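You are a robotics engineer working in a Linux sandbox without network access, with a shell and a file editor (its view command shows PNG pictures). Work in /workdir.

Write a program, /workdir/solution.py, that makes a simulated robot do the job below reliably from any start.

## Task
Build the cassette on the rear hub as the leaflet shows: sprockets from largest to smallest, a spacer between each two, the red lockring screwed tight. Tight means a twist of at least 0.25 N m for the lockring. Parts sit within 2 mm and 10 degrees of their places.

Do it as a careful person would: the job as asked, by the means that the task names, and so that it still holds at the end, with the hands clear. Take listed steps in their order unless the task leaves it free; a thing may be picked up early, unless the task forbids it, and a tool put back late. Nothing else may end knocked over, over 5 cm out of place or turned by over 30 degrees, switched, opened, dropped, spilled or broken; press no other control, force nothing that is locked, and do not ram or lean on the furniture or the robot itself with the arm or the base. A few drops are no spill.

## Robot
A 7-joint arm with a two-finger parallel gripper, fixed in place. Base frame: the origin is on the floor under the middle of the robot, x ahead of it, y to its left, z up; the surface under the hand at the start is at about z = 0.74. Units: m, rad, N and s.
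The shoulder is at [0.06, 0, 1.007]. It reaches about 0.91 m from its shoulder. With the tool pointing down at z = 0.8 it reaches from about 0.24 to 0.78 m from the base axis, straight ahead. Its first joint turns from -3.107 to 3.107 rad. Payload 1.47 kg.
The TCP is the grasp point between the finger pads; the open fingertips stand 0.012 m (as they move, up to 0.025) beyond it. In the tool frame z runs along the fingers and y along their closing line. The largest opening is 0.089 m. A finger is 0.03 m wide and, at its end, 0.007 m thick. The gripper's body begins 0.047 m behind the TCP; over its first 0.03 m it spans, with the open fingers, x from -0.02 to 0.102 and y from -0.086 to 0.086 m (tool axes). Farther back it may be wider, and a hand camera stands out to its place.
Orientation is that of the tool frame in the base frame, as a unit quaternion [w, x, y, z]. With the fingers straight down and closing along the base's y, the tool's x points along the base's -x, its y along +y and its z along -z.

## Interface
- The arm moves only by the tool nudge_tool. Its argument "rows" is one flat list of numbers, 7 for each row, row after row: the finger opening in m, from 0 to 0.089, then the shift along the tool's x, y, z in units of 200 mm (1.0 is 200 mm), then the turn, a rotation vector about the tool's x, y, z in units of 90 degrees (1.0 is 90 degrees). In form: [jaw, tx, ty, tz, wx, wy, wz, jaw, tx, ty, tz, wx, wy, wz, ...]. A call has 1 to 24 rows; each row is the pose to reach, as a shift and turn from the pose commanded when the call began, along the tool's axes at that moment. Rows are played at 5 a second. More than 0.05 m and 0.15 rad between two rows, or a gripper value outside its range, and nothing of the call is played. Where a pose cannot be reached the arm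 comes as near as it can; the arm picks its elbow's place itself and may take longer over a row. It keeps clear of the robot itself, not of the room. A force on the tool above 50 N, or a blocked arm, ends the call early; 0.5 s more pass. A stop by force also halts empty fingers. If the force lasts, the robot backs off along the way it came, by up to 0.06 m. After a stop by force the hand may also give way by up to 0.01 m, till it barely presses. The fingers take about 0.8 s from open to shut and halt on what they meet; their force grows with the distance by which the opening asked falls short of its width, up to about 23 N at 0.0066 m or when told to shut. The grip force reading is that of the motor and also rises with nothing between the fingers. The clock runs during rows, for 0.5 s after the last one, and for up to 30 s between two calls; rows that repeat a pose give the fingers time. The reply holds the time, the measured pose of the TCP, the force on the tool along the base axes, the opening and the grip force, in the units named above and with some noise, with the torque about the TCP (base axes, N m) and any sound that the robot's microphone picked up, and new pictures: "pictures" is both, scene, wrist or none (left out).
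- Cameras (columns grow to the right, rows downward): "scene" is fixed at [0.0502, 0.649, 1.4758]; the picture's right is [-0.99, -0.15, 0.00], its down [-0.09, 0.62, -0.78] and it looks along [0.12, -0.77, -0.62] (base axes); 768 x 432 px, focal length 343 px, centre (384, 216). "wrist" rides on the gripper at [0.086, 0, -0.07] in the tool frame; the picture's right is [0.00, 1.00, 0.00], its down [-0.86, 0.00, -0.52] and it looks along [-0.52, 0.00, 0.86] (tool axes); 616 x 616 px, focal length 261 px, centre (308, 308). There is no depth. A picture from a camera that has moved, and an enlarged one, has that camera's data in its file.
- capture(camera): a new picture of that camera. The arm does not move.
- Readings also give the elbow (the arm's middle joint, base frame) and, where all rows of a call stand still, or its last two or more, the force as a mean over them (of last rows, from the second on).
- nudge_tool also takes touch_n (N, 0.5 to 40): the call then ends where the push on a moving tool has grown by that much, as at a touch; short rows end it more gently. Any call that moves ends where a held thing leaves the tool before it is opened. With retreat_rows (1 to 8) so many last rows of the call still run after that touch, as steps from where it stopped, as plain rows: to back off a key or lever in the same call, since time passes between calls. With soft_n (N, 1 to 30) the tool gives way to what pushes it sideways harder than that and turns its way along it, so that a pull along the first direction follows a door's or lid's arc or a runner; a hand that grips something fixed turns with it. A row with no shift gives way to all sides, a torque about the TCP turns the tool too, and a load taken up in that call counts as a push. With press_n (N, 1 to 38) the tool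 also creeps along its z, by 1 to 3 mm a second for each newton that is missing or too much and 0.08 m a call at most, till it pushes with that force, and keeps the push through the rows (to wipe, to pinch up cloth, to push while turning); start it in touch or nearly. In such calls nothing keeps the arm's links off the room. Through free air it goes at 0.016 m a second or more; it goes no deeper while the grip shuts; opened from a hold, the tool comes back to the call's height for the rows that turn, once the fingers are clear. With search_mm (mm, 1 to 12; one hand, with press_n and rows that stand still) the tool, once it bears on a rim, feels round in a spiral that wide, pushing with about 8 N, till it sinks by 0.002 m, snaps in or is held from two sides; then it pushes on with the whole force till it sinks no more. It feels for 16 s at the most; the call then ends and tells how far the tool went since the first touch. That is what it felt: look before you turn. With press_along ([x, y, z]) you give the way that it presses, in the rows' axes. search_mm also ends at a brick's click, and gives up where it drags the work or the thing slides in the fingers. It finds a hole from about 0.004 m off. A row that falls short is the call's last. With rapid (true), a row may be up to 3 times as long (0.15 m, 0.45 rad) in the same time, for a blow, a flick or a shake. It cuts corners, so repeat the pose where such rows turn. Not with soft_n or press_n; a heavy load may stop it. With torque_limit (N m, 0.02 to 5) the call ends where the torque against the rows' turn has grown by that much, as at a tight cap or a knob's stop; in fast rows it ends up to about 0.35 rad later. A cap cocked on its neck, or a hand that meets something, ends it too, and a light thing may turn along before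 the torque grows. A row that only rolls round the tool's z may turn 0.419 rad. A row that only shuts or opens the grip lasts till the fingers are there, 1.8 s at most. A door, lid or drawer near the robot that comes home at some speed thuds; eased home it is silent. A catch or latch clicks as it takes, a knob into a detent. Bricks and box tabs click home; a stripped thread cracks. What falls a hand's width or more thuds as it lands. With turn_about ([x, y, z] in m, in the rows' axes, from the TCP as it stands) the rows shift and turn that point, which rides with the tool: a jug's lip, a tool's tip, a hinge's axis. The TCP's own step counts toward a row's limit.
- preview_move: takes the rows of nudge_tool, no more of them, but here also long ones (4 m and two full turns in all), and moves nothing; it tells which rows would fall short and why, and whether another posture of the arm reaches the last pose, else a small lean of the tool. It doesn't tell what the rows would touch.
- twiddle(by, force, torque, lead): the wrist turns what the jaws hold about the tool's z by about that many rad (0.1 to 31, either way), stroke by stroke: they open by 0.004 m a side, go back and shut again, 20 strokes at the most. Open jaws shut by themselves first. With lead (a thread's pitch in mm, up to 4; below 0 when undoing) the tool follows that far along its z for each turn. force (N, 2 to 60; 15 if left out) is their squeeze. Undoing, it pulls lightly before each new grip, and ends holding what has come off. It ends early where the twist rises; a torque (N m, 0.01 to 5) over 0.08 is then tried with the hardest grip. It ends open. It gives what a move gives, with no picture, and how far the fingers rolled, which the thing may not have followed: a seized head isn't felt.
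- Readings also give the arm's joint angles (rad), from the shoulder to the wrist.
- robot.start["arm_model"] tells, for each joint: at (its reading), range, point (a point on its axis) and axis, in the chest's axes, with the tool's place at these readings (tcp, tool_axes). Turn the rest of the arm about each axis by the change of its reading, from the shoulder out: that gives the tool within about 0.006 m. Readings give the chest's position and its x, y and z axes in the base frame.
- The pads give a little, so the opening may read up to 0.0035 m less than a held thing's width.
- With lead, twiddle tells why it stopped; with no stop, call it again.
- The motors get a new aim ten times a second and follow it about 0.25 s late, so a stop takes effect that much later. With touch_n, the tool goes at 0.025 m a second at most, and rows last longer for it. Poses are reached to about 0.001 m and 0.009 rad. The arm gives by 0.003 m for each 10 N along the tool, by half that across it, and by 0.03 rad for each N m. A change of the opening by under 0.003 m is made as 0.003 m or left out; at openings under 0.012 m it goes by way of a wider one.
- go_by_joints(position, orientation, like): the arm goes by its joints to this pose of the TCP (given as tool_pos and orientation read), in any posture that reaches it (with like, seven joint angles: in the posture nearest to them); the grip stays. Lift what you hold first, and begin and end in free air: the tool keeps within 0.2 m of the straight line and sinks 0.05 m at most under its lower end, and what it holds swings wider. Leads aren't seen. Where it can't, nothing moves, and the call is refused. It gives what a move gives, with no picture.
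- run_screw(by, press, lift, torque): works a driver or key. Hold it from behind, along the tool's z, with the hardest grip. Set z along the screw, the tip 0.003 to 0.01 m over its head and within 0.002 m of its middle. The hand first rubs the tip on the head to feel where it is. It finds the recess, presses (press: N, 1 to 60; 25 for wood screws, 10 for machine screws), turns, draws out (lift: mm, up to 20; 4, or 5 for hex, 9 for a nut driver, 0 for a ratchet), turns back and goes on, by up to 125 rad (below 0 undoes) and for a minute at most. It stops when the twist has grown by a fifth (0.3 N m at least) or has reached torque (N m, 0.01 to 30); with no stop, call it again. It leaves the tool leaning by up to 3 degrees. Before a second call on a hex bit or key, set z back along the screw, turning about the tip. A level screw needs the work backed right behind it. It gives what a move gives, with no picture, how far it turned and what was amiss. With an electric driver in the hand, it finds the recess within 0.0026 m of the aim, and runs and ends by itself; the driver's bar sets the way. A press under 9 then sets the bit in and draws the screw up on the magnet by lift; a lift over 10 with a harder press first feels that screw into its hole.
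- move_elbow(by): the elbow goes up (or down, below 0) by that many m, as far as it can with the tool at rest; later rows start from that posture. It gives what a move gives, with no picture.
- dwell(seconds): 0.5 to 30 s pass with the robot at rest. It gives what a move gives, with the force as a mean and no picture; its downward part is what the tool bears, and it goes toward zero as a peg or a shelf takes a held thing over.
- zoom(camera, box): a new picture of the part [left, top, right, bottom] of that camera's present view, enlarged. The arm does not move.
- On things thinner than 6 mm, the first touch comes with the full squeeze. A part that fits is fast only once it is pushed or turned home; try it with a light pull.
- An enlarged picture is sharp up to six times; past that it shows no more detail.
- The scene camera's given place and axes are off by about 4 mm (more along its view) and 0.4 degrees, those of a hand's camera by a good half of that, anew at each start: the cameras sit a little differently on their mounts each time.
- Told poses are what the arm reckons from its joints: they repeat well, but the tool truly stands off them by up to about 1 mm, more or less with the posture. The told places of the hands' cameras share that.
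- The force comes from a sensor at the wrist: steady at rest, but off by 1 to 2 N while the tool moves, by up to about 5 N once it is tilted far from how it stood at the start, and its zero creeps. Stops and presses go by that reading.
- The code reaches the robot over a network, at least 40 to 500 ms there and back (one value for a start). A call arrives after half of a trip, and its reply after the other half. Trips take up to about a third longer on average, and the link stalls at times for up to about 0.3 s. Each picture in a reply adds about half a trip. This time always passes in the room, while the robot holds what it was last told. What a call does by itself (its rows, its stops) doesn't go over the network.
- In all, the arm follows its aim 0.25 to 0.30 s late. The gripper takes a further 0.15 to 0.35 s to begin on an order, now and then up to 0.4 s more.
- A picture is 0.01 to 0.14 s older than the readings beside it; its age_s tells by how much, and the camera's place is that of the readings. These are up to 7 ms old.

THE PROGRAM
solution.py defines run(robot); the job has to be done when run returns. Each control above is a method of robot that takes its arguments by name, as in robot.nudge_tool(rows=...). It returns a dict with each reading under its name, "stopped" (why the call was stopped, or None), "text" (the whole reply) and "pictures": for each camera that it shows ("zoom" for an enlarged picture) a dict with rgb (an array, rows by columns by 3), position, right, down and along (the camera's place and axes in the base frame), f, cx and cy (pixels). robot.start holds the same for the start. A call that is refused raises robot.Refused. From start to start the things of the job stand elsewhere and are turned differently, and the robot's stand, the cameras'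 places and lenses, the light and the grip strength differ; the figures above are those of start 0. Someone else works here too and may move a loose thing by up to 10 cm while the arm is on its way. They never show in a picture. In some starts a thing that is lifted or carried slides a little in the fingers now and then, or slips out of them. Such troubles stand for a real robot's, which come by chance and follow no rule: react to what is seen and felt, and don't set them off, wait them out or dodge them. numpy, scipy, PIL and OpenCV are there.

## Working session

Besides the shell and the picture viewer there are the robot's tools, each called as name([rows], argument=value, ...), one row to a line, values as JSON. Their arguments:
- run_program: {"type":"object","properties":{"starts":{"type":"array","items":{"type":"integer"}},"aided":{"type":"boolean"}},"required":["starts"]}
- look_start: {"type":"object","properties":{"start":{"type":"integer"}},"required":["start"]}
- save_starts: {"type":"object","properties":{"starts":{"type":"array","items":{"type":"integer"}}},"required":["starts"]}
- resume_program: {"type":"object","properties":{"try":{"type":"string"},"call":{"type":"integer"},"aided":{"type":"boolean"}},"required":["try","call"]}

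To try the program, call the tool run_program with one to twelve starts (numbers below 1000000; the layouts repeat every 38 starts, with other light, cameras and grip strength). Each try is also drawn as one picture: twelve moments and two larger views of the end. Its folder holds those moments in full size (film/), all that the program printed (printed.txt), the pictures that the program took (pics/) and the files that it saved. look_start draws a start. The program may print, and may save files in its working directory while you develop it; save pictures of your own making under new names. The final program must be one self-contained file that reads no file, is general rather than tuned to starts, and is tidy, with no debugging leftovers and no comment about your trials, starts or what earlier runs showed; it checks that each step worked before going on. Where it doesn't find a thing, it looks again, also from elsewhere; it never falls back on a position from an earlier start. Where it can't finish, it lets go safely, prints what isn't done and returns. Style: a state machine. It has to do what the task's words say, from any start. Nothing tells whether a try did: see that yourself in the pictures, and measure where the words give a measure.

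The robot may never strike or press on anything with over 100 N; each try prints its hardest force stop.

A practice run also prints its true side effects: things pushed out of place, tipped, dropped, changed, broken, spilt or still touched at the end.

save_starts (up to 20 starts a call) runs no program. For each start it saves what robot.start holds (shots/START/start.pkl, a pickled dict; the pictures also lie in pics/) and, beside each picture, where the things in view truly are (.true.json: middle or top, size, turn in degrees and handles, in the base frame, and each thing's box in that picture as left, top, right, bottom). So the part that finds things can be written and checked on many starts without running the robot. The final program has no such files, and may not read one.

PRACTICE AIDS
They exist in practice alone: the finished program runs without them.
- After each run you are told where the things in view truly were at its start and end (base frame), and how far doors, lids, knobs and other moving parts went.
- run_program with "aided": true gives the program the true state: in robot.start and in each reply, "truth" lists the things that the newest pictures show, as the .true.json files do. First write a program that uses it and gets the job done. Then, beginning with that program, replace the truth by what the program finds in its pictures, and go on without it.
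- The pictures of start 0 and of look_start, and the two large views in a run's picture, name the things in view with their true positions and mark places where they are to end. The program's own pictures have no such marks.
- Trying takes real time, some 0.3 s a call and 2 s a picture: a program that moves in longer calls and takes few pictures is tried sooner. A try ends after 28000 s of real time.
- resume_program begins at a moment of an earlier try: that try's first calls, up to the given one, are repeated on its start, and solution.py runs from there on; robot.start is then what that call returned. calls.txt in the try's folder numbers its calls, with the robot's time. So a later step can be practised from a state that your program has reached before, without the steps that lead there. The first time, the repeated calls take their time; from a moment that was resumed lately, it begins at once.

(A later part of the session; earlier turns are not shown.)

```bash
cd /workdir && cat src/a_head.py src/d_arm.py src/z_run.py
```

```text
"""Builds a bicycle cassette on an upright rear hub.

Sprockets are pinched by their faces out of the rack, turned level (number up)
and lowered onto the splines by feel. Spacers and the lockring are taken by
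their rims from above. Each part is pressed home and its height is checked
before the next one is fetched. Units: m, rad, N.
"""
from contextlib import suppress
from itertools import product

import cv2
import numpy as np
from scipy.ndimage import map_coordinates
from scipy.optimize import least_squares
from scipy.spatial.transform import Rotation

UP = np.array([0.0, 0.0, 1.0])
DEG = np.pi / 180
TABLE_Z = 0.74
TRAVEL_Z = 0.975            # height of the TCP at which the fingers clear everything
EYE_Z = 1.05                # height of the hand camera for close looks

# The hub; heights are counted from the top of its upper flange.
FLANGE_Z = TABLE_Z + 0.112
HOLE_COUNT, HOLE_CIRCLE = 18, 0.025
SPLINE_PITCH, SPLINE_RADIUS, SPLINE_HALF = 40 * DEG, 0.0173, 6.7 * DEG
SEAT, SPLINE_TOP, THREAD_TOP, AXLE_TOP = 0.006, 0.0353, 0.041, 0.053
AXLE_RADIUS, AXLE_LEVEL = 0.005, 0.049

# The parts. A sprocket goes by its number of teeth.
TEETH = (28, 24, 21, 18, 16, 14)
SPACER, LOCKRING = "spacer", "lockring"
STACK = (28, SPACER, 24, SPACER, 21, SPACER, 18, SPACER, 16, SPACER, 14, LOCKRING)
SPROCKET_THICK, SPACER_THICK, LOCKRING_THICK = 0.0018, 0.0036, 0.009
RING_OUTER, CHAIN_PITCH = 0.021, 0.0127
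TOOTH_SHARES = np.array([0.075, 0.18, 0.30, 0.40, 0.5])          # of a pitch, from a tooth's middle
TOOTH_RISES = np.array([2.8, 0.0, -2.6, -3.7, -4.0]) / 1000      # over the pitch circle
BORE_ANGLES = np.array([-10, 0, 10, 10.3, 20, 29.7]) * DEG       # the bore's corners over one spline
BORE_RADII = np.repeat([0.0166, 0.0177], 3)

# The trays. A sprocket's slot lies so far to the right of and behind the rack's middle.
TRAY_SIZE, TRAY_TOP = (0.25, 0.14), TABLE_Z + 0.024
SLOTS = {28: (0.0625, 0.049), 24: (-0.0625, 0.049), 21: (-0.0625, 0.0),
         18: (0.0625, 0.0), 16: (0.0625, -0.049), 14: (-0.0625, -0.049)}
SLOT_Z, RAIL_Z = TABLE_Z + 0.007, TABLE_Z + 0.017


# ---------------------------------------------------------------- geometry

def unit(v):
    v = np.asarray(v, float)
    return v / np.linalg.norm(v)


def heading(angle):
    return np.array([np.cos(angle), np.sin(angle), 0.0])


def bearing(v):
    return float(np.arctan2(v[1], v[0]))


def turn(rotvec):
    return cv2.Rodrigues(np.asarray(rotvec, float))[0]


def turn_of(matrix):
    return Rotation.from_matrix(matrix).as_rotvec()


def axes(z, x):
    """The frame with this z axis whose x axis is nearest to x."""
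    z = unit(z)
    x = unit(x - z * (z @ x))
    return np.column_stack([x, np.cross(z, x), z])


def at_height(point, z):
    return np.array([point[0], point[1], z])


def wrap(angle, period=2 * np.pi):
    return (angle + period / 2) % period - period / 2


def pitch_radius(teeth):
    return CHAIN_PITCH / (2 * np.sin(np.pi / teeth))


def rim_radius(part):
    return pitch_radius(part) + TOOTH_RISES[0] if part in TEETH else RING_OUTER


def bore_radius(part):
    return {SPACER: 0.0177, LOCKRING: 0.0165}.get(part, 0.0169)


def thickness(part):
    return {SPACER: SPACER_THICK, LOCKRING: LOCKRING_THICK}.get(part, SPROCKET_THICK)


def name_of(part):
    return f"{part}-tooth sprocket" if part in TEETH else part


def fingertip(opening):
    """How far the fingertips stand beyond the TCP; they swing on 55 mm links."""
    return np.sqrt(0.055 ** 2 - (opening / 2 - 0.009) ** 2) - 0.030


class Trouble(Exception):
    """A step did not work out."""


class OutOfReach(Trouble):
    """The arm has no good posture for a pose."""


# ---------------------------------------------------------------- the arm

CAMERA_AT = np.array([0.086, 0.0, -0.07])
CAMERA_AXES = np.column_stack([[0, 1, 0], unit([-0.855, 0, -0.519]), unit([-0.519, 0, 0.855])])


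class Linkage:
    """The arm's kinematics, kept to postures with the elbow on top."""

    def __init__(self, start):
        model = start["arm_model"]
        origin, chest = np.array(start["chest position"]), np.array(start["chest axes"]).T
        self.readings = np.array(model["at"])
        self.limits = np.array(model["range"])
        self.points = origin + np.array(model["point"]) @ chest.T
        self.directions = np.array([unit(chest @ a) for a in model["axis"]])
        self.tcp = origin + chest @ model["tcp"]
        self.tool = chest @ np.array(model["tool_axes"]).T
        self.shoulder = self.points[0]

    def forward(self, joints):
        rotation, shift, points, directions = np.eye(3), np.zeros(3), [], []
        for point, direction, angle in zip(self.points, self.directions, joints - self.readings):
            points.append(rotation @ point + shift)
            directions.append(rotation @ direction)
            step = turn(direction * angle)
            shift = shift + rotation @ (point - step @ point)
            rotation = rotation @ step
        return rotation @ self.tcp + shift, rotation @ self.tool, np.array(points), np.array(directions)

    def posture(self, position, tool):
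        """Joint angles for this pose, well inside their limits, or None."""
        wrist = position - 0.25 * tool[:, 2] - self.shoulder
        swing = tool[:, 2] @ np.cross(UP, unit(at_height(wrist, 0)))
        joints = np.array([bearing(wrist), 0.5, 0.0, 1.5, 2.0 * swing, 1.2, 0.0])
        joints[6] = turn_of(self.forward(joints)[1].T @ tool)[2]
        free = np.array([1, 1, 0, 1, 1, 1, 1])
        for _ in range(40):
            tcp, frame, points, directions = self.forward(joints)
            error = np.r_[position - tcp, 0.3 * turn_of(tool @ frame.T)]
            if np.linalg.norm(error) < 2e-4:
                joints[6] = wrap(joints[6])
                inside = np.minimum(joints - self.limits[:, 0], self.limits[:, 1] - joints).min()
                return joints if inside > 0.25 and joints[3] > 0.62 and joints[5] > 0.3 else None
            jacobian = np.vstack([np.cross(directions, tcp - points).T, 0.3 * directions.T]) * free
            step = jacobian.T @ np.linalg.solve(jacobian @ jacobian.T + 1e-4 * np.eye(6), error)
            joints = joints + step * min(1.0, 0.4 / abs(step).max())
        return None


def hand_points(opening):
    """Points that fill the fingers' roots, their links, the camera and the hand's body, in tool axes."""
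    boxes = ((-0.015, 0.015, opening / 2 + 0.012, -0.02, 0.0), (-0.02, 0.02, opening / 2 + 0.038, -0.07, -0.025),
             (0.04, 0.105, 0.045, -0.1, -0.05), (-0.042, 0.042, 0.052, -0.17, -0.08))
    return np.concatenate([np.mgrid[left:right:5j, -half:half:11j, back:front:6j].reshape(3, -1).T
                           for left, right, half, back, front in boxes])


def clearance(points, middle, axis, radius, half_length):
    """The least distance between these points and a cylinder."""
    along = (points - middle) @ axis
    across = np.linalg.norm(points - middle - along[:, None] * axis, axis=1)
    return np.hypot((across - radius).clip(0), (abs(along) - half_length).clip(0)).min()


class Arm:
    """Moves and readings in the base frame. aim and aim_axes are the commanded pose."""

    def __init__(self, robot):
        self.robot = robot
        self.linkage = Linkage(robot.start)
        self.mount = np.zeros(6)
        self.holding = None
        self.read(robot.start)
        self.jaw = min(self.width, 0.089)
        self.aim, self.aim_axes = self.position, self.axes

    def read(self, reply):
        w, x, y, z = reply["orientation"]
        self.position = np.array(reply["tool_pos"])
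        self.axes = Rotation.from_quat([x, y, z, w]).as_matrix()
        self.force = np.array(reply.get("mean force", reply["wrist_force"]))
        self.torque = np.array(reply["wrist_torque"])
        self.width = reply["gripper_width"]
        self.joints = np.array(reply["joint angles"])
        self.reply = reply
        if self.holding and (self.width < 0.4 * self.holding or "left the tool" in str(reply["stopped"])):
            self.holding = None
            self.aim, self.aim_axes = self.position, self.axes
            raise Trouble("it slipped out of the fingers")

    def outward(self, point):
        return unit(at_height(point - self.linkage.shoulder, 0))

    def move(self, position, tool=None, step=0.04, turn_step=0.12, rest=False, **options):
        """Goes along a straight line. Tells whether the tool got to its end."""
        tool = self.aim_axes if tool is None else tool
        while True:
            start, frame = self.aim, self.aim_axes
            shift, twist = frame.T @ (position - start), turn_of(frame.T @ tool)
            count = max(1, int(np.ceil(max(np.linalg.norm(shift) / step,
                                           np.linalg.norm(twist) / turn_step))))
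            shares = np.arange(1, min(count, 22) + 1) / count
            shares = np.r_[shares, [1.0, 1.0]] if rest and count <= 22 else shares
            rows = [float(v) for s in shares
                    for v in (self.jaw, *(s * shift / 0.2), *(s * twist / (np.pi / 2)))]
            self.read(self.robot.nudge_tool(rows=rows, **options))
            self.aim = start + frame @ shift * shares[-1]
            self.aim_axes = frame @ turn(twist * shares[-1])
            if self.reply["stopped"] or self.astray(0.008, 0.06):
                way = np.r_[shift, 0.05 * twist]
                gone = np.r_[frame.T @ (self.position - start), 0.05 * turn_of(frame.T @ self.axes)]
                share = np.clip(gone @ way / (way @ way + 1e-12), 0, 1)
                self.aim, self.aim_axes = start + frame @ shift * share, frame @ turn(twist * share)
                self.resync(0.004, 0.03)
                return False
            if count <= 22:
                return True

    def astray(self, distance, angle):
        return (np.linalg.norm(self.position - self.aim) > distance
                or np.linalg.norm(turn_of(self.axes.T @ self.aim_axes)) > angle)

    def resync(self, distance=0.0008, angle=0.012):
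        """Takes the measured pose for the commanded one if the two have drifted apart."""
        if self.astray(distance, angle):
            self.aim, self.aim_axes = self.position, self.axes

    def go(self, position, tool=None, step=0.04):
        """A straight move through free air that has to get there."""
        if not self.move(position, tool, step, rest=True):
            raise Trouble("the arm was stopped on its way")
        self.resync()

    def feel(self, position, push=2.0, step=0.001):
        """A slow straight move that ends at a touch. Tells whether there was one."""
        return not self.move(position, step=step, touch_n=push)

    def press(self, force, twist=0.0):
        """Pushes along the tool with that force, and turns about its axis meanwhile."""
        if twist:
            self.move(self.aim, self.aim_axes @ turn(UP * twist), turn_step=0.04, press_n=force)
        self.read(self.robot.nudge_tool(rows=[self.jaw, 0, 0, 0, 0, 0, 0] * 6, press_n=force))
        self.aim = self.position

    def rub(self, points, force):
        """Passes under or over these points, pushing down with that force."""
        shifts = [self.aim_axes.T @ at_height(point - self.aim, 0) / 0.2 for point in points]
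        rows = [float(v) for shift in shifts for v in (self.jaw, *shift, 0, 0, 0)]
        self.read(self.robot.nudge_tool(rows=rows, press_n=force))
        self.aim = at_height(points[-1], self.position[2])

    def rest(self):
        """The steady force and torque on the tool."""
        self.read(self.robot.dwell(seconds=0.6))
        return self.force, self.torque

    def set_jaw(self, opening):
        self.jaw, self.holding = opening, None
        self.move(self.aim, rest=True)

    def grasp(self, width):
        """Shuts the fingers on a part of that width."""
        self.set_jaw(0.0)
        if not max(0.4 * width, width - 0.006) < self.width < min(1.7 * width, width + 0.003):
            raise Trouble("the fingers did not close on it")
        self.holding = width

    def reaches(self, position, tool):
        return self.linkage.posture(position, tool) is not None

    def leaned(self, position, tool):
        """The tool's axes, leaned back towards the shoulder as far as this position needs it."""
        across = np.cross(self.outward(position), UP)
        tools = (turn(across * angle) @ tool for angle in np.arange(0, 45, 3) * DEG)
        return next((leaned for leaned in tools if self.reaches(position, leaned)), tool)

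    def rise(self, z):
        """Straight up to that height."""
        above = at_height(self.aim, z)
        if z > self.aim[2]:
            self.go(above, self.leaned(above, self.aim_axes), step=0.025)

    def hover(self, position, tool):
        """Goes to the travelling height above this pose."""
        above = at_height(position, TRAVEL_Z)
        self.travel(above, self.leaned(above, tool))

    def travel(self, position, tool, halves=True):
        """Goes through free air into the standard posture for this pose."""
        joints = self.linkage.posture(position, tool)
        if joints is None:
            return self.go(position, tool)
        x, y, z, w = Rotation.from_matrix(tool).as_quat()
        try:
            self.read(self.robot.go_by_joints(position=position.tolist(), like=joints.tolist(),
                                              orientation=[float(v) for v in (w, x, y, z)]))
        except self.robot.Refused:
            if not halves:
                return self.go(position, tool)
            half, half_tool = self.linkage.forward((self.joints + joints) / 2)[:2]
            half[2] = max(half[2], min(position[2], self.position[2]))
            self.travel(half, half_tool, False)
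            return self.travel(position, tool, False)
        self.aim, self.aim_axes = position, tool
        if self.reply["stopped"] or np.linalg.norm(self.position - position) > 0.008:
            self.aim, self.aim_axes = self.position, self.axes
            raise Trouble("the arm was stopped on its way")

    def hand_down(self, point, side, lean=0.0, offset=np.zeros(3)):
        """The pose with the fingers down, the camera towards side and the tool's point offset
        at point. The hand leans back towards the shoulder by lean, or more if reach needs it."""
        across = np.cross(self.outward(point), UP)
        for angle in np.arange(lean, 50 * DEG, 3 * DEG):
            tool = turn(across * angle) @ axes(-UP, side)
            position = point - tool @ offset
            if self.reaches(position, tool):
                return position, tool
        raise OutOfReach("a place is out of reach")

    def eye_to(self, eye, side, lean=0.0):
        position, tool = self.hand_down(eye, side, lean, CAMERA_AT)
        self.travel(position + UP * max(0.0, TRAVEL_Z - 0.02 - position[2]), tool)

    def look(self):
        return View(self.robot.capture(camera="wrist")["pictures"]["wrist"], self.mount)

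    def zoom(self, point, size):
        """An enlarged picture of the square of that size around the point."""
        camera = self.robot.start["pictures"]["wrist"]
        width, focal = camera["rgb"].shape[1], camera["f"]
        local = CAMERA_AXES.T @ (self.axes.T @ (point - self.position) - CAMERA_AT)
        stretch = np.linalg.norm(local) / local[2]
        half = np.clip(focal * stretch * size / local[2] / 2, width / 12, width / 2)
        middle = np.clip(width / 2 + focal * local[:2] / local[2], half, width - half)
        box = np.r_[middle - half, middle + half].tolist()
        return View(self.robot.zoom(camera="wrist", box=box)["pictures"]["zoom"], self.mount)


def run(robot):
    job = Cassette(robot)
    state = job.begin
    while state:
        try:
            state = state()
        except (Trouble, robot.Refused) as trouble:
            log("TROUBLE", state.__name__, trouble, job.arm.position, job.arm.reply["t"])  #dev
            state = job.after(trouble)
    job.report()
```

```bash
cd /workdir && sed -n 1,330p src/e_job.py
```

```text
# ---------------------------------------------------------------- the job

PINCH_RADIUS = 0.0195       # the fingertips reach this near to a standing sprocket's middle
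FINGER_BULK = 0.0123        # thickness of the finger that lies under a level sprocket
PAD_HALF, PAD_CORNER = 0.015, 0.0125    # from a pad's middle to its side, and to where its corner bears
CLEAR_Z = TABLE_Z + 0.135   # fingertips at this height clear the rack's sprockets
CARRY_Z = 1.03              # height of the TCP at which a hanging sprocket clears the hub
NARROW_JAW = 0.024
CLEARLY = 0.23              # share of a part's outline that has to show
TIGHT = 0.25
SETBACKS = 8                # failed steps that one part may cost


class Cassette:
    """The state machine. Each state is a method that returns the next one, or raises Trouble."""

    def __init__(self, robot):
        self.robot, self.arm = robot, Arm(robot)
        self.done = 0           # parts that are in place
        self.top = SEAT         # their height over the flange
        self.bias = 0.0         # by how much the fingertips feel it too high
        self.setbacks = 0
        self.hub = None
        self.rack_seen = False
        self.on_hub = False     # whether the present part may be lying on the hub
        self.last_seen = self.arm.position
        self.tried = []         # axes of the tool in grips that did not take the present part

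    @property
    def part(self):
        return STACK[self.done]

    def next_part(self):
        if self.done == len(STACK):
            return None
        if self.hub is None:
            return self.survey
        if self.on_hub:
            return self.press_home
        log("== part", self.part)  #dev
        if self.part not in TEETH:
            return self.find_ring
        return self.find_sprocket if self.rack_seen else self.view_rack

    # ------------------------------------------------------------ looking over the bench

    def begin(self):
        ahead = np.array([0.45, 0.0, TABLE_Z])
        trays = find_trays(View(self.robot.start["pictures"]["scene"]), ahead, 0.9)
        self.bench = np.mean([middle for middle, _ in trays] or [ahead], 0)
        return self.survey

    def survey(self):
        """Finds the rack, the board with its rings and the hub's foot, each time from another place."""
        arm, out = self.arm, self.arm.outward(self.bench)
        back, left = ((0.08, 0.0), (0.14, 0.15), (0.14, -0.1), (0.02, 0.06))[self.setbacks % 4]
        arm.set_jaw(NARROW_JAW)
        arm.eye_to(at_height(self.bench - back * out + left * np.cross(UP, out), 1.22), out, 27 * DEG)
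        view = arm.look()
        trays = []
        for middle, yaw in find_trays(view, self.bench, 0.55):
            close = arm.zoom(middle, 0.32)
            trays.append((middle, yaw, {part: find_rings(close, part, middle, 0.14, 0.001)
                                        for part in (SPACER, LOCKRING)}))
        trays.sort(key=lambda tray: sum(map(len, tray[2].values())))
        self.feet = find_red_feet(view, self.bench, 0.4)
        self.bench = np.mean([tray[0] for tray in trays] + self.feet[:1] or [self.bench], 0)
        if len(trays) < 2 or not self.feet or not any(trays[1][2].values()):
            raise Trouble("the hub, the rack and the board are not all in sight")
        (self.rack, self.rack_yaw, _), (self.board, self.rails, self.rings) = trays
        log("survey", self.board, self.rack, len(self.rings[SPACER]), len(self.rings[LOCKRING]))  #dev
        return self.measure_hub

    def measure_hub(self):
        """Finds the hub's axis and splines, and the error of the camera's mount, from the spoke holes."""
        arm = self.arm
        guess = at_height(self.feet.pop(0), FLANGE_Z)
        out = arm.outward(guess)
        left = np.cross(UP, out)
        arm.eye_to(at_height(guess, EYE_Z + 0.03), out, 12 * DEG)
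        view = arm.zoom(guess, 0.13)
        holes = find_holes(view, guess, 0.035)
        if holes is None and self.feet:
            return self.measure_hub
        if holes is None:
            raise Trouble("the hub is not in sight")
        guess, sightings = holes[0], [(view, holes[1])]
        for shift, side, lean in ((-0.07 * out - 0.03 * left, -left, 0), (-0.06 * left, out - left, 15),
                                  (-0.07 * out, out, 20), (0.06 * left, out + left, 15),
                                  (-0.07 * out + 0.03 * left, left, 0)):
            arm.eye_to(at_height(guess + shift, EYE_Z), side, lean * DEG)
            view = arm.zoom(guess + UP * 0.01, 0.085)
            holes = find_holes(view, guess, 0.008)
            if holes:
                sightings.append((view, holes[1]))
        hub, hole, mount, error = solve_hub(sightings, guess)
        if len(sightings) < 4 or error > 0.0003:
            raise Trouble("the hub is not seen clearly")
        self.hub, arm.mount = hub, mount
        self.spline = max((hole, hole + SPLINE_PITCH / 2), key=lambda phase: sum(
            spline_evidence(view, hub, phase) for view, _ in sightings))
        self.approach = bearing(out) + 50 * DEG
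        self.hub_tool = axes(-UP, heading(self.approach - np.pi / 2))
        log("hub", self.hub, self.spline / DEG, arm.mount, error, len(sightings))  #dev
        return self.next_part

    # ------------------------------------------------------------ finding a part

    def slot(self, part):
        """The middle of a sprocket that stands in its slot."""
        right, back = SLOTS[part]
        place = self.rack + right * heading(self.rack_yaw) + back * heading(self.rack_yaw + np.pi / 2)
        return at_height(place, SLOT_Z + rim_radius(part))

    def view_rack(self):
        arm, out = self.arm, self.arm.outward(self.rack)
        arm.jaw = NARROW_JAW
        arm.eye_to(at_height(self.rack, EYE_Z + 0.08), out, 21 * DEG)
        for middle, yaw in find_trays(arm.look(), self.rack, 0.28):
            if np.linalg.norm(middle - self.rack) < 0.14:
                self.rack, self.rack_yaw = middle, yaw
        self.rack_yaw += 0.0 if heading(self.rack_yaw + np.pi / 2) @ out > 0 else np.pi
        self.rack_seen = True
        log("rack", self.rack, self.rack_yaw)  #dev
        return self.find_sprocket

    def find_sprocket(self):
        arm, slot, yaw = self.arm, self.slot(self.part), self.rack_yaw
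        arm.eye_to(at_height(slot - 0.15 * heading(yaw + np.pi / 2), EYE_Z), -heading(yaw))
        view = arm.zoom(slot, 2 * rim_radius(self.part) + 0.04)
        finder = Finder([view], self.part, slot, (SLOT_Z - 0.0006, SLOT_Z + 0.0006))
        middle, frame, clearness = finder.standing(slot, yaw)
        log("sprocket", middle, middle - slot, np.arcsin(frame[2, 2]) / DEG, clearness)  #dev
        if clearness < CLEARLY:
            self.rack_seen = False
            return self.search
        self.found = middle, frame
        return self.pick_standing

    def find_ring(self):
        arm, rings = self.arm, self.rings[self.part]
        if not rings:
            return self.search
        guess = rings.pop(int(np.argmin(np.linalg.norm(rings - self.hub, axis=1))))
        arm.eye_to(at_height(guess, EYE_Z), self.along_rails())
        seen = find_rings(arm.zoom(guess, 0.1), self.part, guess, 0.04, 0.00025)
        log("ring", seen, guess)  #dev
        if not seen:
            return self.search
        self.found = seen[0], np.eye(3)
        return self.pick_lying

    def along_rails(self):
        """The direction of the board's rails, to the right as the robot sees them."""
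        way = heading(self.rails)
        return way if np.cross(UP, way) @ self.arm.outward(self.board) > 0 else -way

    def look_over(self, place, size):
        """Enlarged views of a place: from the near side, and from the left and the right above it."""
        arm, out, views = self.arm, self.arm.outward(place), []
        left = np.cross(UP, out)
        back = min(0.24, (place - arm.linkage.shoulder) @ out - 0.3)
        for shift, z, side, lean in ((-back * out, EYE_Z, out, 30),
                                     (0.1 * left - 0.03 * out, EYE_Z + 0.04, out + left, 6),
                                     (-0.1 * left - 0.03 * out, EYE_Z + 0.04, out - left, 6)):
            with suppress(OutOfReach):
                arm.eye_to(at_height(place + shift, z), side, lean * DEG)
                views.append(arm.zoom(place, size))
        return views

    def search(self):
        """Looks for a part that is not where it was: round the trays and the hub, then nearer by."""
        self.arm.set_jaw(NARROW_JAW)
        places = sorted((at_height(place, TRAY_TOP) for place in (self.rack, self.hub, self.board)),
                        key=lambda place: np.linalg.norm(place - self.last_seen))
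        truth_of(self)  #dev
        for place in places + [place - 0.2 * self.arm.outward(place) for place in places]:
            views = self.look_over(place, 0.42)
            zones = [((TABLE_Z - 0.001, TRAY_TOP + 0.002), 1.0)]
            if self.part not in TEETH and np.linalg.norm((place - self.hub)[:2]) < 0.01:
                zones.insert(0, ((self.hub[2] + SEAT, self.hub[2] + self.top + 0.001), rim_radius(TEETH[0])))
            for zone in zones if views else []:
                middle, _, clearness = self.fit(views, place, zone)
                log("!glimpse", self.part, middle, clearness); keep_all(views, "wide", self, place, zone)  #dev
                if clearness > CLEARLY / 2 and self.look_closely(middle, zone):
                    steep = np.arccos(abs(self.found[1][2, 2])) > (35 if self.setbacks % 2 else 55) * DEG
                    return self.pick_standing if steep and self.part in TEETH else self.pick_lying
        self.on_hub = True
        raise Trouble("it is not in sight")

    def fit(self, views, place, zone):
        """The part's best pose in a zone: between two floors, and so near to the hub's axis."""
        def allowed(middles):
            apart = np.linalg.norm((middles - self.hub)[:, :2], axis=1)
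            return (apart > 0.025) & (apart < zone[1])

        return Finder(views, self.part, place, zone[0]).anywhere(allowed)

    def look_closely(self, place, zone):
        """Fits the part to close views of a place. Tells whether it is there."""
        views = self.look_over(place, 2 * rim_radius(self.part) + 0.06)
        if len(views) < 2:
            return False
        middle, frame, clearness = self.fit(views, place, zone)
        log("!close", self.part, middle, np.arccos(abs(frame[2, 2])) / DEG, clearness); keep_all(views, "close", self, place, zone)  #dev
        frame = frame * [1, np.sign(frame[2, 2]), np.sign(frame[2, 2])]
        if middle[2] < TABLE_Z + thickness(self.part) / 2 + 0.0017:
            middle, frame = at_height(middle, TABLE_Z + thickness(self.part) / 2), axes(UP, frame[:, 0])
        self.found = middle, frame
        return clearness > (CLEARLY if self.part in TEETH else 1.45 * CLEARLY)

    # ------------------------------------------------------------ taking a part

    def room(self, poses, opening):
        """How far the hand stays from the table, the hub and the other sprockets on its way through poses."""
        hand, poses = hand_points(opening), [(poses[0][0] + UP * 0.075, poses[0][1])] + poses
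        points = np.concatenate([position + hand @ tool.T for (start, _), (end, tool) in zip(poses, poses[1:])
                                 for position in np.linspace(end, start, 2 + int(np.linalg.norm(end - start) / 0.03))])
        stack = (rim_radius(TEETH[0]), self.top / 2) if self.done else (0.03, SEAT)
        obstacles = [(self.hub - UP * 0.05, UP, 0.032, 0.05), (self.hub + UP * self.top / 2, UP, *stack),
                     (self.hub, UP, SPLINE_RADIUS, AXLE_TOP), (at_height(self.hub, TABLE_Z), UP, 2.0, 0.004)]
        obstacles += [(self.slot(part), heading(self.rack_yaw + np.pi / 2), rim_radius(part), 0.002)
                      for part in STACK[self.done + 1:] if part in TEETH]
        return min(clearance(points, *obstacle) for obstacle in obstacles)

    def choose_grip(self, grips, opening):
        """From (cost, poses, notes), the cheapest in reach with room for the hand, or else the roomiest.
        Grips like those that have failed cost more."""
        def cost(grip):
            apart = [np.linalg.norm(turn_of(grip[1][0][1].T @ tool)) for tool in self.tried]
            return grip[0] + sum(max(0.0, 1.0 - angle) for angle in apart)

        best = 0.0, None, None
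        for _, poses, notes in sorted(grips, key=cost):
            room = self.room(poses, opening)
            if room > best[0] and all(self.arm.reaches(*pose) for pose in poses):
                best = room, poses, notes
                if room > 0.006:
                    break
        if best[1] is None:
            raise Trouble("the hand cannot get at it")
        log("grip", best[1][0][1][:, 2], bearing(best[1][0][1][:, 0]) / DEG, best[0])  #dev
        self.tried.append(best[1][0][1])
        return best[1:]

    def descend(self, position, tool, opening):
        """Brings the open fingers from above to this pose."""
        arm = self.arm
        arm.jaw = opening
        arm.hover(position, tool)
        near = at_height(position, max(position[2], CLEAR_Z + 0.025))
        if self.setbacks == 0:
            arm.go(near, arm.leaned(near, tool))
        self.creep(position, tool)

    def creep(self, position, tool):
        if not self.arm.move(position, tool, 0.005, touch_n=3.0):
            raise Trouble("the hand met something")

    def hold(self, width, point, frame):
        """Shuts the fingers, and notes where this point and frame of the part are in the hand."""
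        arm = self.arm
        arm.grasp(width)
        self.taken = arm.aim, arm.aim_axes
        self.grip = arm.aim_axes.T @ (point - arm.aim), arm.aim_axes.T @ frame

    def face_grips(self):
        """Ways to pinch a standing sprocket. Where it leans, the finger behind it sets it upright first;
        the hand then starts with only a share of that lean taken off."""
        (middle, frame), radius = self.found, rim_radius(self.part)
        facing = -np.sign(frame[:, 2] @ self.arm.outward(middle))
        for side, slant, share in product((1, -1), np.arange(-30, 31, 3) * DEG, (0.3, 0.65, 1.0)):
            turned = frame * [1, side * facing, side * facing]
            face = turned[:, 2]
            up = unit(UP - face * face[2])
            right, foot = np.cross(up, face), middle - up * radius
            lean = np.arcsin(face[2]) * (abs(face[2]) > np.sin(8 * DEG))
            tool = turn(face * slant) @ axes(-up, -right)
            poses = []
            for left in (1.0, 0.67, 0.33, 0.0) if lean else (0.0,):
                hand = turn(right * lean * (1 - left + share * left)) @ tool
                slope = np.tan(lean * share * left)
                bite = min(radius - PINCH_RADIUS, (NARROW_JAW - 0.006) / (abs(slope) + 1e-6))
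                rim = foot + turn(right * lean * (1 - left)) @ (up - tool[:, 2]) * radius
                aside = np.sign(tool[:, 1] @ face) * bite * slope / 2
                poses.append((rim + hand @ [0, aside, bite - fingertip(SPROCKET_THICK)], hand))
                if len(poses) == 1:
                    poses.insert(0, (poses[0][0] - hand[:, 2] * (bite + 0.009), hand))
            upright = foot + turn(right * lean) @ up * radius, turn(right * lean) @ turned
            yield abs(slant) + 0.3 * (1 - side) + 0.4 * share * abs(lean), poses, upright

    def pick_standing(self):
        arm = self.arm
        poses, (middle, frame) = self.choose_grip(self.face_grips(), NARROW_JAW)
        self.descend(*poses[0], NARROW_JAW)
        for position, tool in poses[1:]:
            if not arm.move(position, tool, 0.003, touch_n=3.0):
                log("!met", np.linalg.norm(arm.aim - poses[-1][0]), np.linalg.norm(arm.aim - position))  #dev
                if position is not poses[1][0]:
                    break
        bite = rim_radius(self.part) - PINCH_RADIUS - np.linalg.norm(arm.aim - poses[-1][0])
        if bite < 0.006:
            raise Trouble("the fingers met something")
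        self.hold(SPROCKET_THICK, middle, frame)
        self.tried = []
        arm.go(arm.aim + unit(UP - frame[:, 2] * frame[2, 2]) * 0.025, step=0.005)
        arm.rise(CARRY_Z)
        return self.carry_edgewise

    def rim_grips(self, width):
        """Ways to take a lying part by its edges: a ring across, with the fingertips beside the rails
        if it lies on them; a sprocket between its bore and a tooth, with the corners of the pads."""
        (middle, frame), part = self.found, self.part
        down, on_rails = -frame[:, 2], middle[2] > RAIL_Z and frame[2, 2] > np.cos(7 * DEG)
        underside = middle + down * thickness(part) / 2
        if part in TEETH:
            ways = [(0.0, frame @ heading(2 * np.pi * tooth / part)) for tooth in range(part)]
            leans, depth, outward = (-30, -22, -15, 15, 22, 30), 0.002, rim_radius(part) - width / 2
        else:
            ways = [(0.01 * abs(swing) + 0.22 * on_rails * (abs(np.sin(swing)) > 0.2),
                     axes(down, turn(UP * swing) @ self.along_rails())[:, 1])
                    for swing in np.r_[-8, 8, -180:180:15] * DEG]
            leans, depth, outward = range(-36, 37, 6), 0.0016 if part == LOCKRING else 0.004, 0.0
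        for (cost, way), lean, side in product(ways, np.array(leans) * DEG, (1, -1) if outward else (1,)):
            tool = np.column_stack([np.cross(way, down) * side, way * side, down]) @ turn([0, lean, 0])
            shift = np.clip(np.sin(lean) * (0.025 if on_rails and not outward else 0.06), -PAD_CORNER, PAD_CORNER)
            tips = underside + way * outward + down * (depth - (PAD_HALF - abs(shift)) * abs(np.sin(lean)))
            pinch = tips + tool @ [shift, 0, -fingertip(width)]
            cost += np.arccos(-tool[2, 2].clip(-1)) + 0.5 * abs(lean) - 0.1 * tool[:, 2] @ self.arm.outward(middle)
            cost += -way[2] if outward else 2 * abs(way[2])
```

```bash
cd /workdir && sed -n 330,630p src/e_job.py; cat src/dev.py src/dev_hooks.py src/dev_inject.py rep.py
```

```text
            cost += -way[2] if outward else 2 * abs(way[2])
            yield cost, [(pinch - down * 0.012 - tool[:, 2] * 0.11, tool), (pinch - down * 0.012, tool),
                         (pinch, tool)], depth

    def pick_lying(self):
        arm, part = self.arm, self.part
        width = rim_radius(part) - 0.0165 if part in TEETH else 2 * RING_OUTER
        opening = width + 0.01
        (away, ready, (pinch, tool)), depth = self.choose_grip(self.rim_grips(width), opening)
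        self.descend(*away, opening)
        self.creep(*ready)
        if arm.feel(pinch, 2.5, 0.001):
            swing = fingertip(width) - fingertip(opening)
            log("!floor", np.linalg.norm(pinch - arm.aim) + swing - depth)  #dev
            if np.linalg.norm(pinch - arm.aim) + swing - depth > max(0.0028, thickness(part) - 0.0015):
                raise Trouble("the fingers met something")
            arm.move(arm.aim + tool[:, 2] * (0.001 - swing))
        self.hold(width, *self.found)
        log("held", arm.width, width)  #dev
        arm.go(ready[0], step=0.004)
        arm.go(away[0], step=0.02)
        self.tried = []
        arm.rise(TRAVEL_Z)
        return self.carry_flat

    # ------------------------------------------------------------ putting it on the hub

    def over_hub(self, height, frame=None):
        """The pose of the tool that holds the part on the hub's axis, this high over the flange."""
        tool = (self.frame if frame is None else frame) @ self.grip[1].T
        return self.hub + UP * height - tool @ self.grip[0], tool

    def line_up(self, liking):
        """Of the part's nine ways onto the splines, takes the one in reach whose tool is liked best."""
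        def worth(frame):
            position, tool = self.over_hub(AXLE_LEVEL, frame)
            return self.arm.reaches(position, tool), liking(tool)

        self.frame = max((turn(UP * (self.spline + SPLINE_PITCH * (k + 0.5))) for k in range(9)), key=worth)
        self.on_hub = True

    def held_point(self):
        return self.arm.position + self.arm.axes @ self.grip[0] - self.hub

    def shift_grip(self, shift):
        """Notes that the held part lies off by this much from where it was thought to be."""
        self.grip = self.grip[0] + self.arm.aim_axes.T @ shift, self.grip[1]

    def lower_to(self, height, push):
        """Lowers the held part along the hub until it touches, and tells how high it is then."""
        self.arm.feel(self.over_hub(height)[0], push)
        log("lowered", self.held_point()[2], height)  #dev
        return self.held_point()[2]

    def centre_on_axle(self, level, angles):
        """Touches the axle with the held part's bore in three directions and corrects the grip.
        Tells whether the touches gave a clear answer."""
        arm, play = self.arm, bore_radius(self.part) - AXLE_RADIUS
        arm.go(*self.over_hub(level), step=0.005)
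        for _ in range(3):
            touches = []
            for angle in angles:
                felt = arm.feel(arm.aim + 0.026 * heading(angle), 1.5, 0.0012)
                touches.append(self.held_point()[:2])
                arm.go(*self.over_hub(level), step=0.005)
                if not felt:
                    log("!axle not felt")  #dev
                    return False
            fit = least_squares(lambda v: np.r_[np.linalg.norm(touches - v[:2], axis=1) - v[2],
                                                0.5 * (v[2] - play)], [0.0, 0.0, play], x_scale=0.001)
            log("felt", np.round(-arm.aim_axes.T @ np.r_[fit.x[:2], 0.0] * 1000, 1), fit.x[2], abs(fit.fun).max())  #dev
            if abs(fit.fun).max() < 0.001:
                self.shift_grip(-np.r_[fit.x[:2], 0.0])
                arm.go(*self.over_hub(level), step=0.005)
                if np.linalg.norm(fit.x[:2]) < 0.005 and abs(fit.fun).max() < 0.0006:
                    return True
        return False

    def carry_edgewise(self):
        """Turns a pinched sprocket level and lowers its bore round the axle."""
        arm = self.arm
        self.line_up(lambda tool: tool[:, 2] @ heading(self.approach))
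        arm.travel(*self.over_hub(CARRY_Z - self.hub[2]))
        for slide in ([0, 0, 0], [0, 0, 0.013], [0.012, 0, -0.006], [-0.024, 0, 0]):
            self.shift_grip(arm.aim_axes @ slide)
            arm.go(*self.over_hub(AXLE_TOP + 0.008))
            if self.lower_to(AXLE_LEVEL, 2.0) < AXLE_LEVEL + 0.0015:
                return self.fit_edgewise
            log("on the axle")  #dev
            arm.go(*self.over_hub(AXLE_TOP + 0.008))
        raise Trouble("its bore does not find the axle")

    def fit_edgewise(self):
        """Lowers a pinched sprocket as far as the finger under it allows, and lets it slide on."""
        arm = self.arm
        release = max(0.026, self.top - SPACER_THICK + FINGER_BULK + SPROCKET_THICK)
        angles = bearing(-arm.aim_axes[:, 2]) + np.array([-80, 0, 80]) * DEG
        for _ in range(3):
            if not self.centre_on_axle(AXLE_LEVEL, angles):
                raise Trouble("the axle is not felt in its bore")
            if self.lower_to(release, 4.0) < max(THREAD_TOP - 0.001, release + 0.001):
                break
        arm.jaw, arm.holding = 0.010, None
        arm.move(arm.aim + UP * 0.003, rest=True)
        arm.go(arm.aim - arm.aim_axes[:, 2] * 0.05, step=0.008)
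        arm.go(at_height(arm.aim, 1.0))
        return self.press_home

    def carry_flat(self):
        """Brings a part that is held by its edges over the hub and lowers it round the axle."""
        arm, out = self.arm, self.arm.outward(self.hub)
        self.line_up(lambda tool: tool[:, 0] @ heading(self.approach) + 3 * tool[:, 2] @ out)
        arm.hover(*self.over_hub(AXLE_LEVEL))
        arm.go(*self.over_hub(AXLE_TOP + 0.012))
        if self.lower_to(AXLE_LEVEL - 0.0015, 2.0) > AXLE_TOP - 0.001 and self.part not in TEETH:
            raise Trouble("its bore does not find the axle")
        return self.fit_flat

    def fit_flat(self):
        arm, level = self.arm, max(AXLE_LEVEL - 0.0015, self.held_point()[2] - 0.0005)
        ring, angles = self.part not in TEETH, self.approach + np.array([0, 120, 240]) * DEG
        for _ in range(2):
            centred = ring and self.centre_on_axle(level, angles)
            if self.lower_to(self.top, 2.5) < THREAD_TOP - 0.0015 or not centred:
                break
        arm.set_jaw(arm.width + (0.012 if ring else 0.005))
        arm.rise(self.hub[2] + AXLE_TOP + 0.032)
        return self.press_home

    # ------------------------------------------------------------ working it home

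    def feel_top(self, swing=0.0, firm=False):
        """Sets both fingertips on the stack, beside the splines, and tells its height.
        A firm touch also twists a sprocket, so that it drops into the splines."""
        arm, tool = self.arm, turn(UP * swing) @ self.hub_tool
        arm.jaw = 0.046 if self.part in TEETH else 0.038
        tips = self.hub + UP * (fingertip(arm.jaw) + self.bias)
        if np.linalg.norm((arm.aim - self.hub)[:2]) > 0.01 or arm.aim_axes[:, 0] @ tool[:, 0] < -0.5:
            arm.rise(TRAVEL_Z)
            arm.hover(self.hub, tool)
        arm.go(tips + UP * (AXLE_TOP + 0.007), tool)
        arm.feel(tips + UP * (self.top - 0.005), 4.5 if firm else 3.0, 0.0012)
        if firm and self.part in TEETH:
            self.rub_in(tips)
            arm.press(7.0, 1.25 * SPLINE_PITCH)
        top = arm.position[2] - tips[2]
        arm.rise(tips[2] + AXLE_TOP + 0.007)
        return top

    def rub_in(self, tips):
        """Slides a sprocket that lies off-centre on the hub's top in a growing spiral, until it sinks."""
        arm = self.arm
        for turns in np.arange(1, 169).reshape(-1, 12) / 24:
            if arm.position[2] - tips[2] < THREAD_TOP - 0.001:
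                break
            arm.rub([tips + 0.0013 * share * heading(2 * np.pi * share) for share in turns], 6.0)
            log("rubbed", turns[-1], arm.position - tips)  #dev
        if np.linalg.norm((arm.aim - tips)[:2]) > 0.001:
            arm.rub([tips], 3.0)

    def push_inwards(self):
        """Pushes a part that lies askew on the hub's top towards the middle, from four sides."""
        arm, radius = self.arm, rim_radius(self.part)
        below = self.top + self.bias - (SPACER_THICK if self.part in TEETH else 0.0)
        middle = self.hub + UP * max(below + 0.0012, THREAD_TOP - 0.35 * radius)
        arm.jaw = 0.0
        arm.rise(TRAVEL_Z - 0.02)
        for swing, side in product((0, np.pi / 2), (1, -1)):
            x, y, _ = (turn(UP * swing) @ self.hub_tool).T
            beside, tool = arm.hand_down(middle + side * y * (radius + 0.023), x, 0.0, UP * fingertip(0.0))
            above = at_height(beside, TRAVEL_Z - 0.02)
            arm.go(above, arm.leaned(above, tool))
            if arm.move(beside, tool, 0.004, touch_n=2.0):
                arm.feel(beside - side * y * 0.018, 3.0, 0.0015)
                log("pushed", (arm.position - middle) @ y * side - radius)  #dev
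                arm.go(beside)
            arm.rise(TRAVEL_Z - 0.02)

    def press_home(self):
        """Presses the part down, and works it in until the stack has the height that it should."""
        home = self.top + thickness(self.part)
        low, high = home - 0.002, home + (0.001 if self.done else 0.0016)
        if self.part == LOCKRING:
            high = THREAD_TOP + LOCKRING_THICK - 0.001
        top = home
        for count, swing in enumerate(np.array([0, 90, 45, 0, 70, 20, 90]) * DEG):
            earlier, top = top, self.feel_top(swing, firm=top > high)
            log("pressed", top - home, top)  #dev
            if low < top < high and (self.setbacks == 0 or count and low < earlier < high):
                self.bias += 0.0 if self.done else top - home
                return self.screw_lockring if self.part == LOCKRING else self.part_done
            snap(self.arm, self.hub + UP * 0.03, "not home")  #dev
            if top < low and count:
                self.on_hub = False
                self.arm.rise(TRAVEL_Z)
                return self.search
            if top > THREAD_TOP + thickness(self.part) - 0.001 and (count % 2 or self.part not in TEETH):
                self.push_inwards()
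        self.setbacks += 3
        raise Trouble("it does not go home")

    def part_done(self):
        self.arm.rise(TRAVEL_Z)
        self.top += thickness(self.part)
        self.done, self.setbacks, self.on_hub, self.tried = self.done + 1, 0, False, []
        return self.next_part

    # ------------------------------------------------------------ the lockring

    def take_lockring(self):
        """Sets the open fingers round the lockring, just over the smallest sprocket."""
        arm = self.arm
        arm.jaw = 2 * RING_OUTER + 0.016
        arm.rise(TRAVEL_Z)
        arm.hover(self.hub, self.hub_tool)
        place = self.hub + UP * (self.top + self.bias + 0.0045 + fingertip(2 * RING_OUTER))
        arm.go(place + UP * 0.02)
        if arm.feel(place, 4.0, 0.004):
            raise Trouble("the fingers met something")

    def screw_lockring(self):
        arm = self.arm
        for _ in range(3):
            self.take_lockring()
            arm.read(self.robot.twiddle(by=14, force=20, torque=0.35, lead=1.0))
            log("twiddle", arm.reply["stopped"], arm.reply["fingers rolled"], arm.position - self.hub)  #dev
            arm.resync(0, 0)
            if arm.reply["stopped"]:
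                break
        return self.prove_lockring

    def prove_lockring(self):
        """Turns the lockring on until the fingers ride over its flats; reads the twist and the height."""
        arm = self.arm
        self.take_lockring()
        zero, twists = arm.rest()[1][2], []
        arm.set_jaw(0.0)
        for _ in range(20):
            arm.move(arm.aim, arm.aim_axes @ turn(UP * 0.035), rest=True)
            twists.append(arm.torque[2] - zero)
        log("twists", np.round(twists, 2), arm.reply["grip_force"])  #dev
        arm.set_jaw(2 * RING_OUTER + 0.01)
        arm.rise(self.hub[2] + AXLE_TOP + 0.032)
        if sorted(twists)[-2] < TIGHT + 0.03:
            raise Trouble("it is not tight")
        top = self.feel_top()
        log("lockring top", top - self.top)  #dev
        if top > self.top + LOCKRING_THICK + 0.0018:
            return self.loosen_lockring
        return self.part_done

    def loosen_lockring(self):
        """Undoes a lockring that has gone tight before it is down."""
        self.take_lockring()
        self.arm.read(self.robot.twiddle(by=-8, force=20, torque=0.8, lead=-1.0))
        self.arm.resync(0, 0)
        raise Trouble("it went on askew")

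    # ------------------------------------------------------------ when a step fails

    def after(self, trouble):
        """The state that follows a failed step."""
        print(f"{name_of(self.part)}: {trouble}")
        self.setbacks, self.last_seen = self.setbacks + 1, self.arm.position
        if self.setbacks > SETBACKS + 3:
            return None
        return self.put_back if self.arm.holding else self.back_off

    def put_back(self):
        """Sets the held part down where it was taken."""
        arm, (pinch, tool) = self.arm, self.taken
        arm.rise(CARRY_Z)
        above = at_height(pinch, CARRY_Z)
        arm.travel(above, arm.leaned(above, tool))
        self.on_hub = False
        if arm.move(pinch + UP * 0.03, tool, 0.005, touch_n=3.0):
            arm.feel(pinch, 3.0, 0.003)
        return self.back_off

    def back_off(self):
        """Lets go and takes the hand clear."""
        arm = self.arm
        arm.set_jaw(min(arm.width + 0.01, 0.089))
        if arm.aim[2] < TRAVEL_Z - 0.02:
            arm.go(arm.aim - arm.aim_axes[:, 2] * 0.05, step=0.01)
        arm.rise(TRAVEL_Z + 0.025)
        self.rack_seen = False
        return self.next_part if self.setbacks <= SETBACKS else None

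    def report(self):
        missing = ", ".join(map(name_of, STACK[self.done:]))
        print(f"Not done: {missing}." if missing else "The cassette is built and its lockring is tight.")




import pickle
np.set_printoptions(precision=4,suppress=True,linewidth=170)
SHOTS=[]; LOG=open('log.txt','w'); CALLS=[0]; SNAP=True
def log(*a): print('[%d]'%CALLS[0],*[round(float(x),4) if isinstance(x,float) else x for x in a],file=LOG,flush=True)
def keep(v,tag,**kw):
    SHOTS.append(dict(tag=tag,pic=dict(v.picture),**kw)); return v
TRUE=[]; NAMES={28:'twenty-e',24:'twenty-f',21:'twenty-o',18:'eighteen',16:'sixteen',14:'fourteen',SPACER:'sprocket spacer',LOCKRING:'lockring'}
def truth_of(job):
    TRUE.clear()
    if 'truth' not in job.robot.start: return
    job.robot.capture(camera='scene')
    log('!true',loose(job))
def loose(job):
    T={tuple(np.round(t['centre'],3)):t for t in TRUE if t['name'].startswith(NAMES[job.part])}.values()
    return [(t['centre'],t['tilt']) for t in T if not any(np.linalg.norm(np.array(t['centre'])-r)<.006 for r in job.rings.get(job.part,[])) and not (job.part==SPACER and np.linalg.norm((np.array(t['centre'])-job.hub)[:2])<.003)]
def keep_all(views,tag,job,place,floors): SHOTS.append(dict(tag=tag+'set',call=CALLS[0],n=len(views),part=job.part,place=place,floors=floors,hub=job.hub,mount=job.arm.mount,true=loose(job),done=job.done,top=job.top,rings={k:list(v) for k,v in job.rings.items()},rack=(job.rack,job.rack_yaw),board=(job.board,job.rails)))
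def snap(arm,point,tag):
    if SNAP: keep(arm.zoom(point,0.14),tag); log('snap',tag)
class Spy:
    """dev"""
    def __init__(s,r): s.r=r; s.start=r.start; s.Refused=r.Refused; s.f=open('trace.txt','w')
    def __getattr__(s,n):
        def call(**kw):
            CALLS[0]+=1
            try: r=getattr(s.r,n)(**kw)
            except Exception as e: print(CALLS[0],n,'REFUSED',e,file=s.f,flush=True); raise
            TRUE.extend(r.get('truth',[]) if r.get('pictures') else [])
            rows=kw.get('rows'); o={k:v for k,v in kw.items() if k not in('rows','like','orientation','position','box')}
            print(CALLS[0],n,o,(len(rows)//7,np.round(np.array(rows[-7:])*[1e3,200,200,200,90,90,90],1).tolist()) if rows else '','->',r.get('t'),r.get('tool_pos'),'F',r.get('mean force',r.get('wrist_force')),'T',r.get('wrist_torque'),'w',r.get('gripper_width'),'J',r.get('joint angles') if n=='go_by_joints' else '',r.get('stopped') or '',r.get('sound') or r.get('sounds') or r.get('heard') or '',file=s.f,flush=True)
            for k,p in r.get('pictures',{}).items(): SHOTS.append(dict(tag=n,call=CALLS[0],pic=dict(p)))
            return r
        return call
def truth(robot,name=''):
    r=robot.capture(camera='wrist'); T=r.get('truth',[])
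    return [(t['name'][:12],t['centre'],t['yaw'],t['tilt']) for t in T if name in t['name']]
def restore(robot,path):
    st=pickle.load(open(path,'rb')); start=st.pop('start'); start.update({k:v for k,v in robot.start.items() if k not in('pictures',)}); robot.start=start
    J=Cassette(robot); J.arm.mount=st.pop('mount'); J.__dict__.update(st); return J
_run=run
def run(robot):
    import traceback
    try: _run(Spy(robot))
    except Exception as e: log('EXC',[(f.name,f.lineno) for f in traceback.extract_tb(e.__traceback__)][2:],repr(e)); print('EXC',repr(e))
    finally: pickle.dump(SHOTS,open('shots.pkl','wb'))

# injected drops
RNG=np.random.default_rng(); PLAN={}; RATE=(0.6,0.45); LAST=12
def _drop(arm):
    arm.set_jaw(min(arm.width+.012,.089)); arm.set_jaw(0.0); log('!DROP',PLAN['u'],arm.position); PLAN['u']=None
    raise Trouble('it slipped out of the fingers (test)')
_hold=Cassette.hold
def hold(self,*a):
    _hold(self,*a); first=PLAN.get('done')!=self.done; PLAN['done']=self.done
    PLAN['u']=RNG.uniform(.05,2.15) if first and RNG.random()<RATE[self.part not in TEETH] else None
Cassette.hold=hold
_rise=Arm.rise
def rise(self,z):
    u=PLAN.get('u')
    if self.holding and u is not None and u<=1: _rise(self,self.aim[2]+u*(z-self.aim[2])); _drop(self)
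    _rise(self,z)
Arm.rise=rise
_travel=Arm.travel
def travel(self,p,t,halves=True):
    u=PLAN.get('u')
    if self.holding and u is not None and halves:
        j=self.linkage.posture(p,t)
        if u<2 and j is not None: p,t=self.linkage.forward(self.joints+(u-1)*(j-self.joints))[:2]
        _travel(self,p,t,False); _drop(self)
    _travel(self,p,t,halves)
Arm.travel=travel
_after=Cassette.after
def after(self,trouble):
    nxt=_after(self,trouble)
    if (self.setbacks>=5 or 'not in sight' in str(trouble)) and not self.arm.holding:
        truth_of(self); log('!SKIP',self.part); self.back_off(); self.done+=1; self.setbacks=0; self.on_hub=False
        return self.next_part if 'home' not in str(trouble) else None
    return nxt
Cassette.after=after
import sys,glob,re
for d in sorted(glob.glob(f'runs/{sys.argv[1]}_start*'),key=lambda d:int(d.split('start')[1])):
    L=open(d+'/log.txt').read().replace('\n ',' ').splitlines(); out=[]
    for l in L:
        m=re.match(r'\[(\d+)\] (.*)',l)
        if not m: continue
        n,t=m.groups(); num=[float(x) for x in re.findall(r'-?\d+\.\d*(?:e-?\d+)?',t)]
        if t.startswith('== part'): out.append('|'+t[8:].replace('spacer','s').replace('lockring','L'))
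        elif t.startswith('felt') and (max(abs(x) for x in num[:3])>2 or num[4]>.0006): out.append('slid(%.0f,%.0f,%.0f)'%tuple(num[:3]))
        elif t.startswith('lowered') and 'None' not in t and num[0]>.033 and num[0]>num[1]+.006: out.append('low%.1f'%(num[0]*1e3))
        elif t.startswith('pressed') and abs(num[0])>.0007: out.append('gap%.1f'%(num[0]*1e3))
        elif t.startswith('pinched') and num[-1]<.075: out.append('clr%.0f'%(num[-1]*1e3))
        elif t.startswith('twists'): out.append('tw%.2f/%.0fN'%(max(num[:-1]),num[-1]))
        elif t.startswith('twiddle'): out.append('twid(%s %.0f)'%(t[8:30].split()[0:4] if 'None' not in t else '',num[-4]))
        elif t.startswith(('TROUBLE','EXC','!','on the','lockring top')): out.append(f'[{n}]'+re.sub(r'\s+',' ',t)[:int(sys.argv[2]) if len(sys.argv)>2 else 110])
    print(d.split('/')[1],' '.join(out))
```

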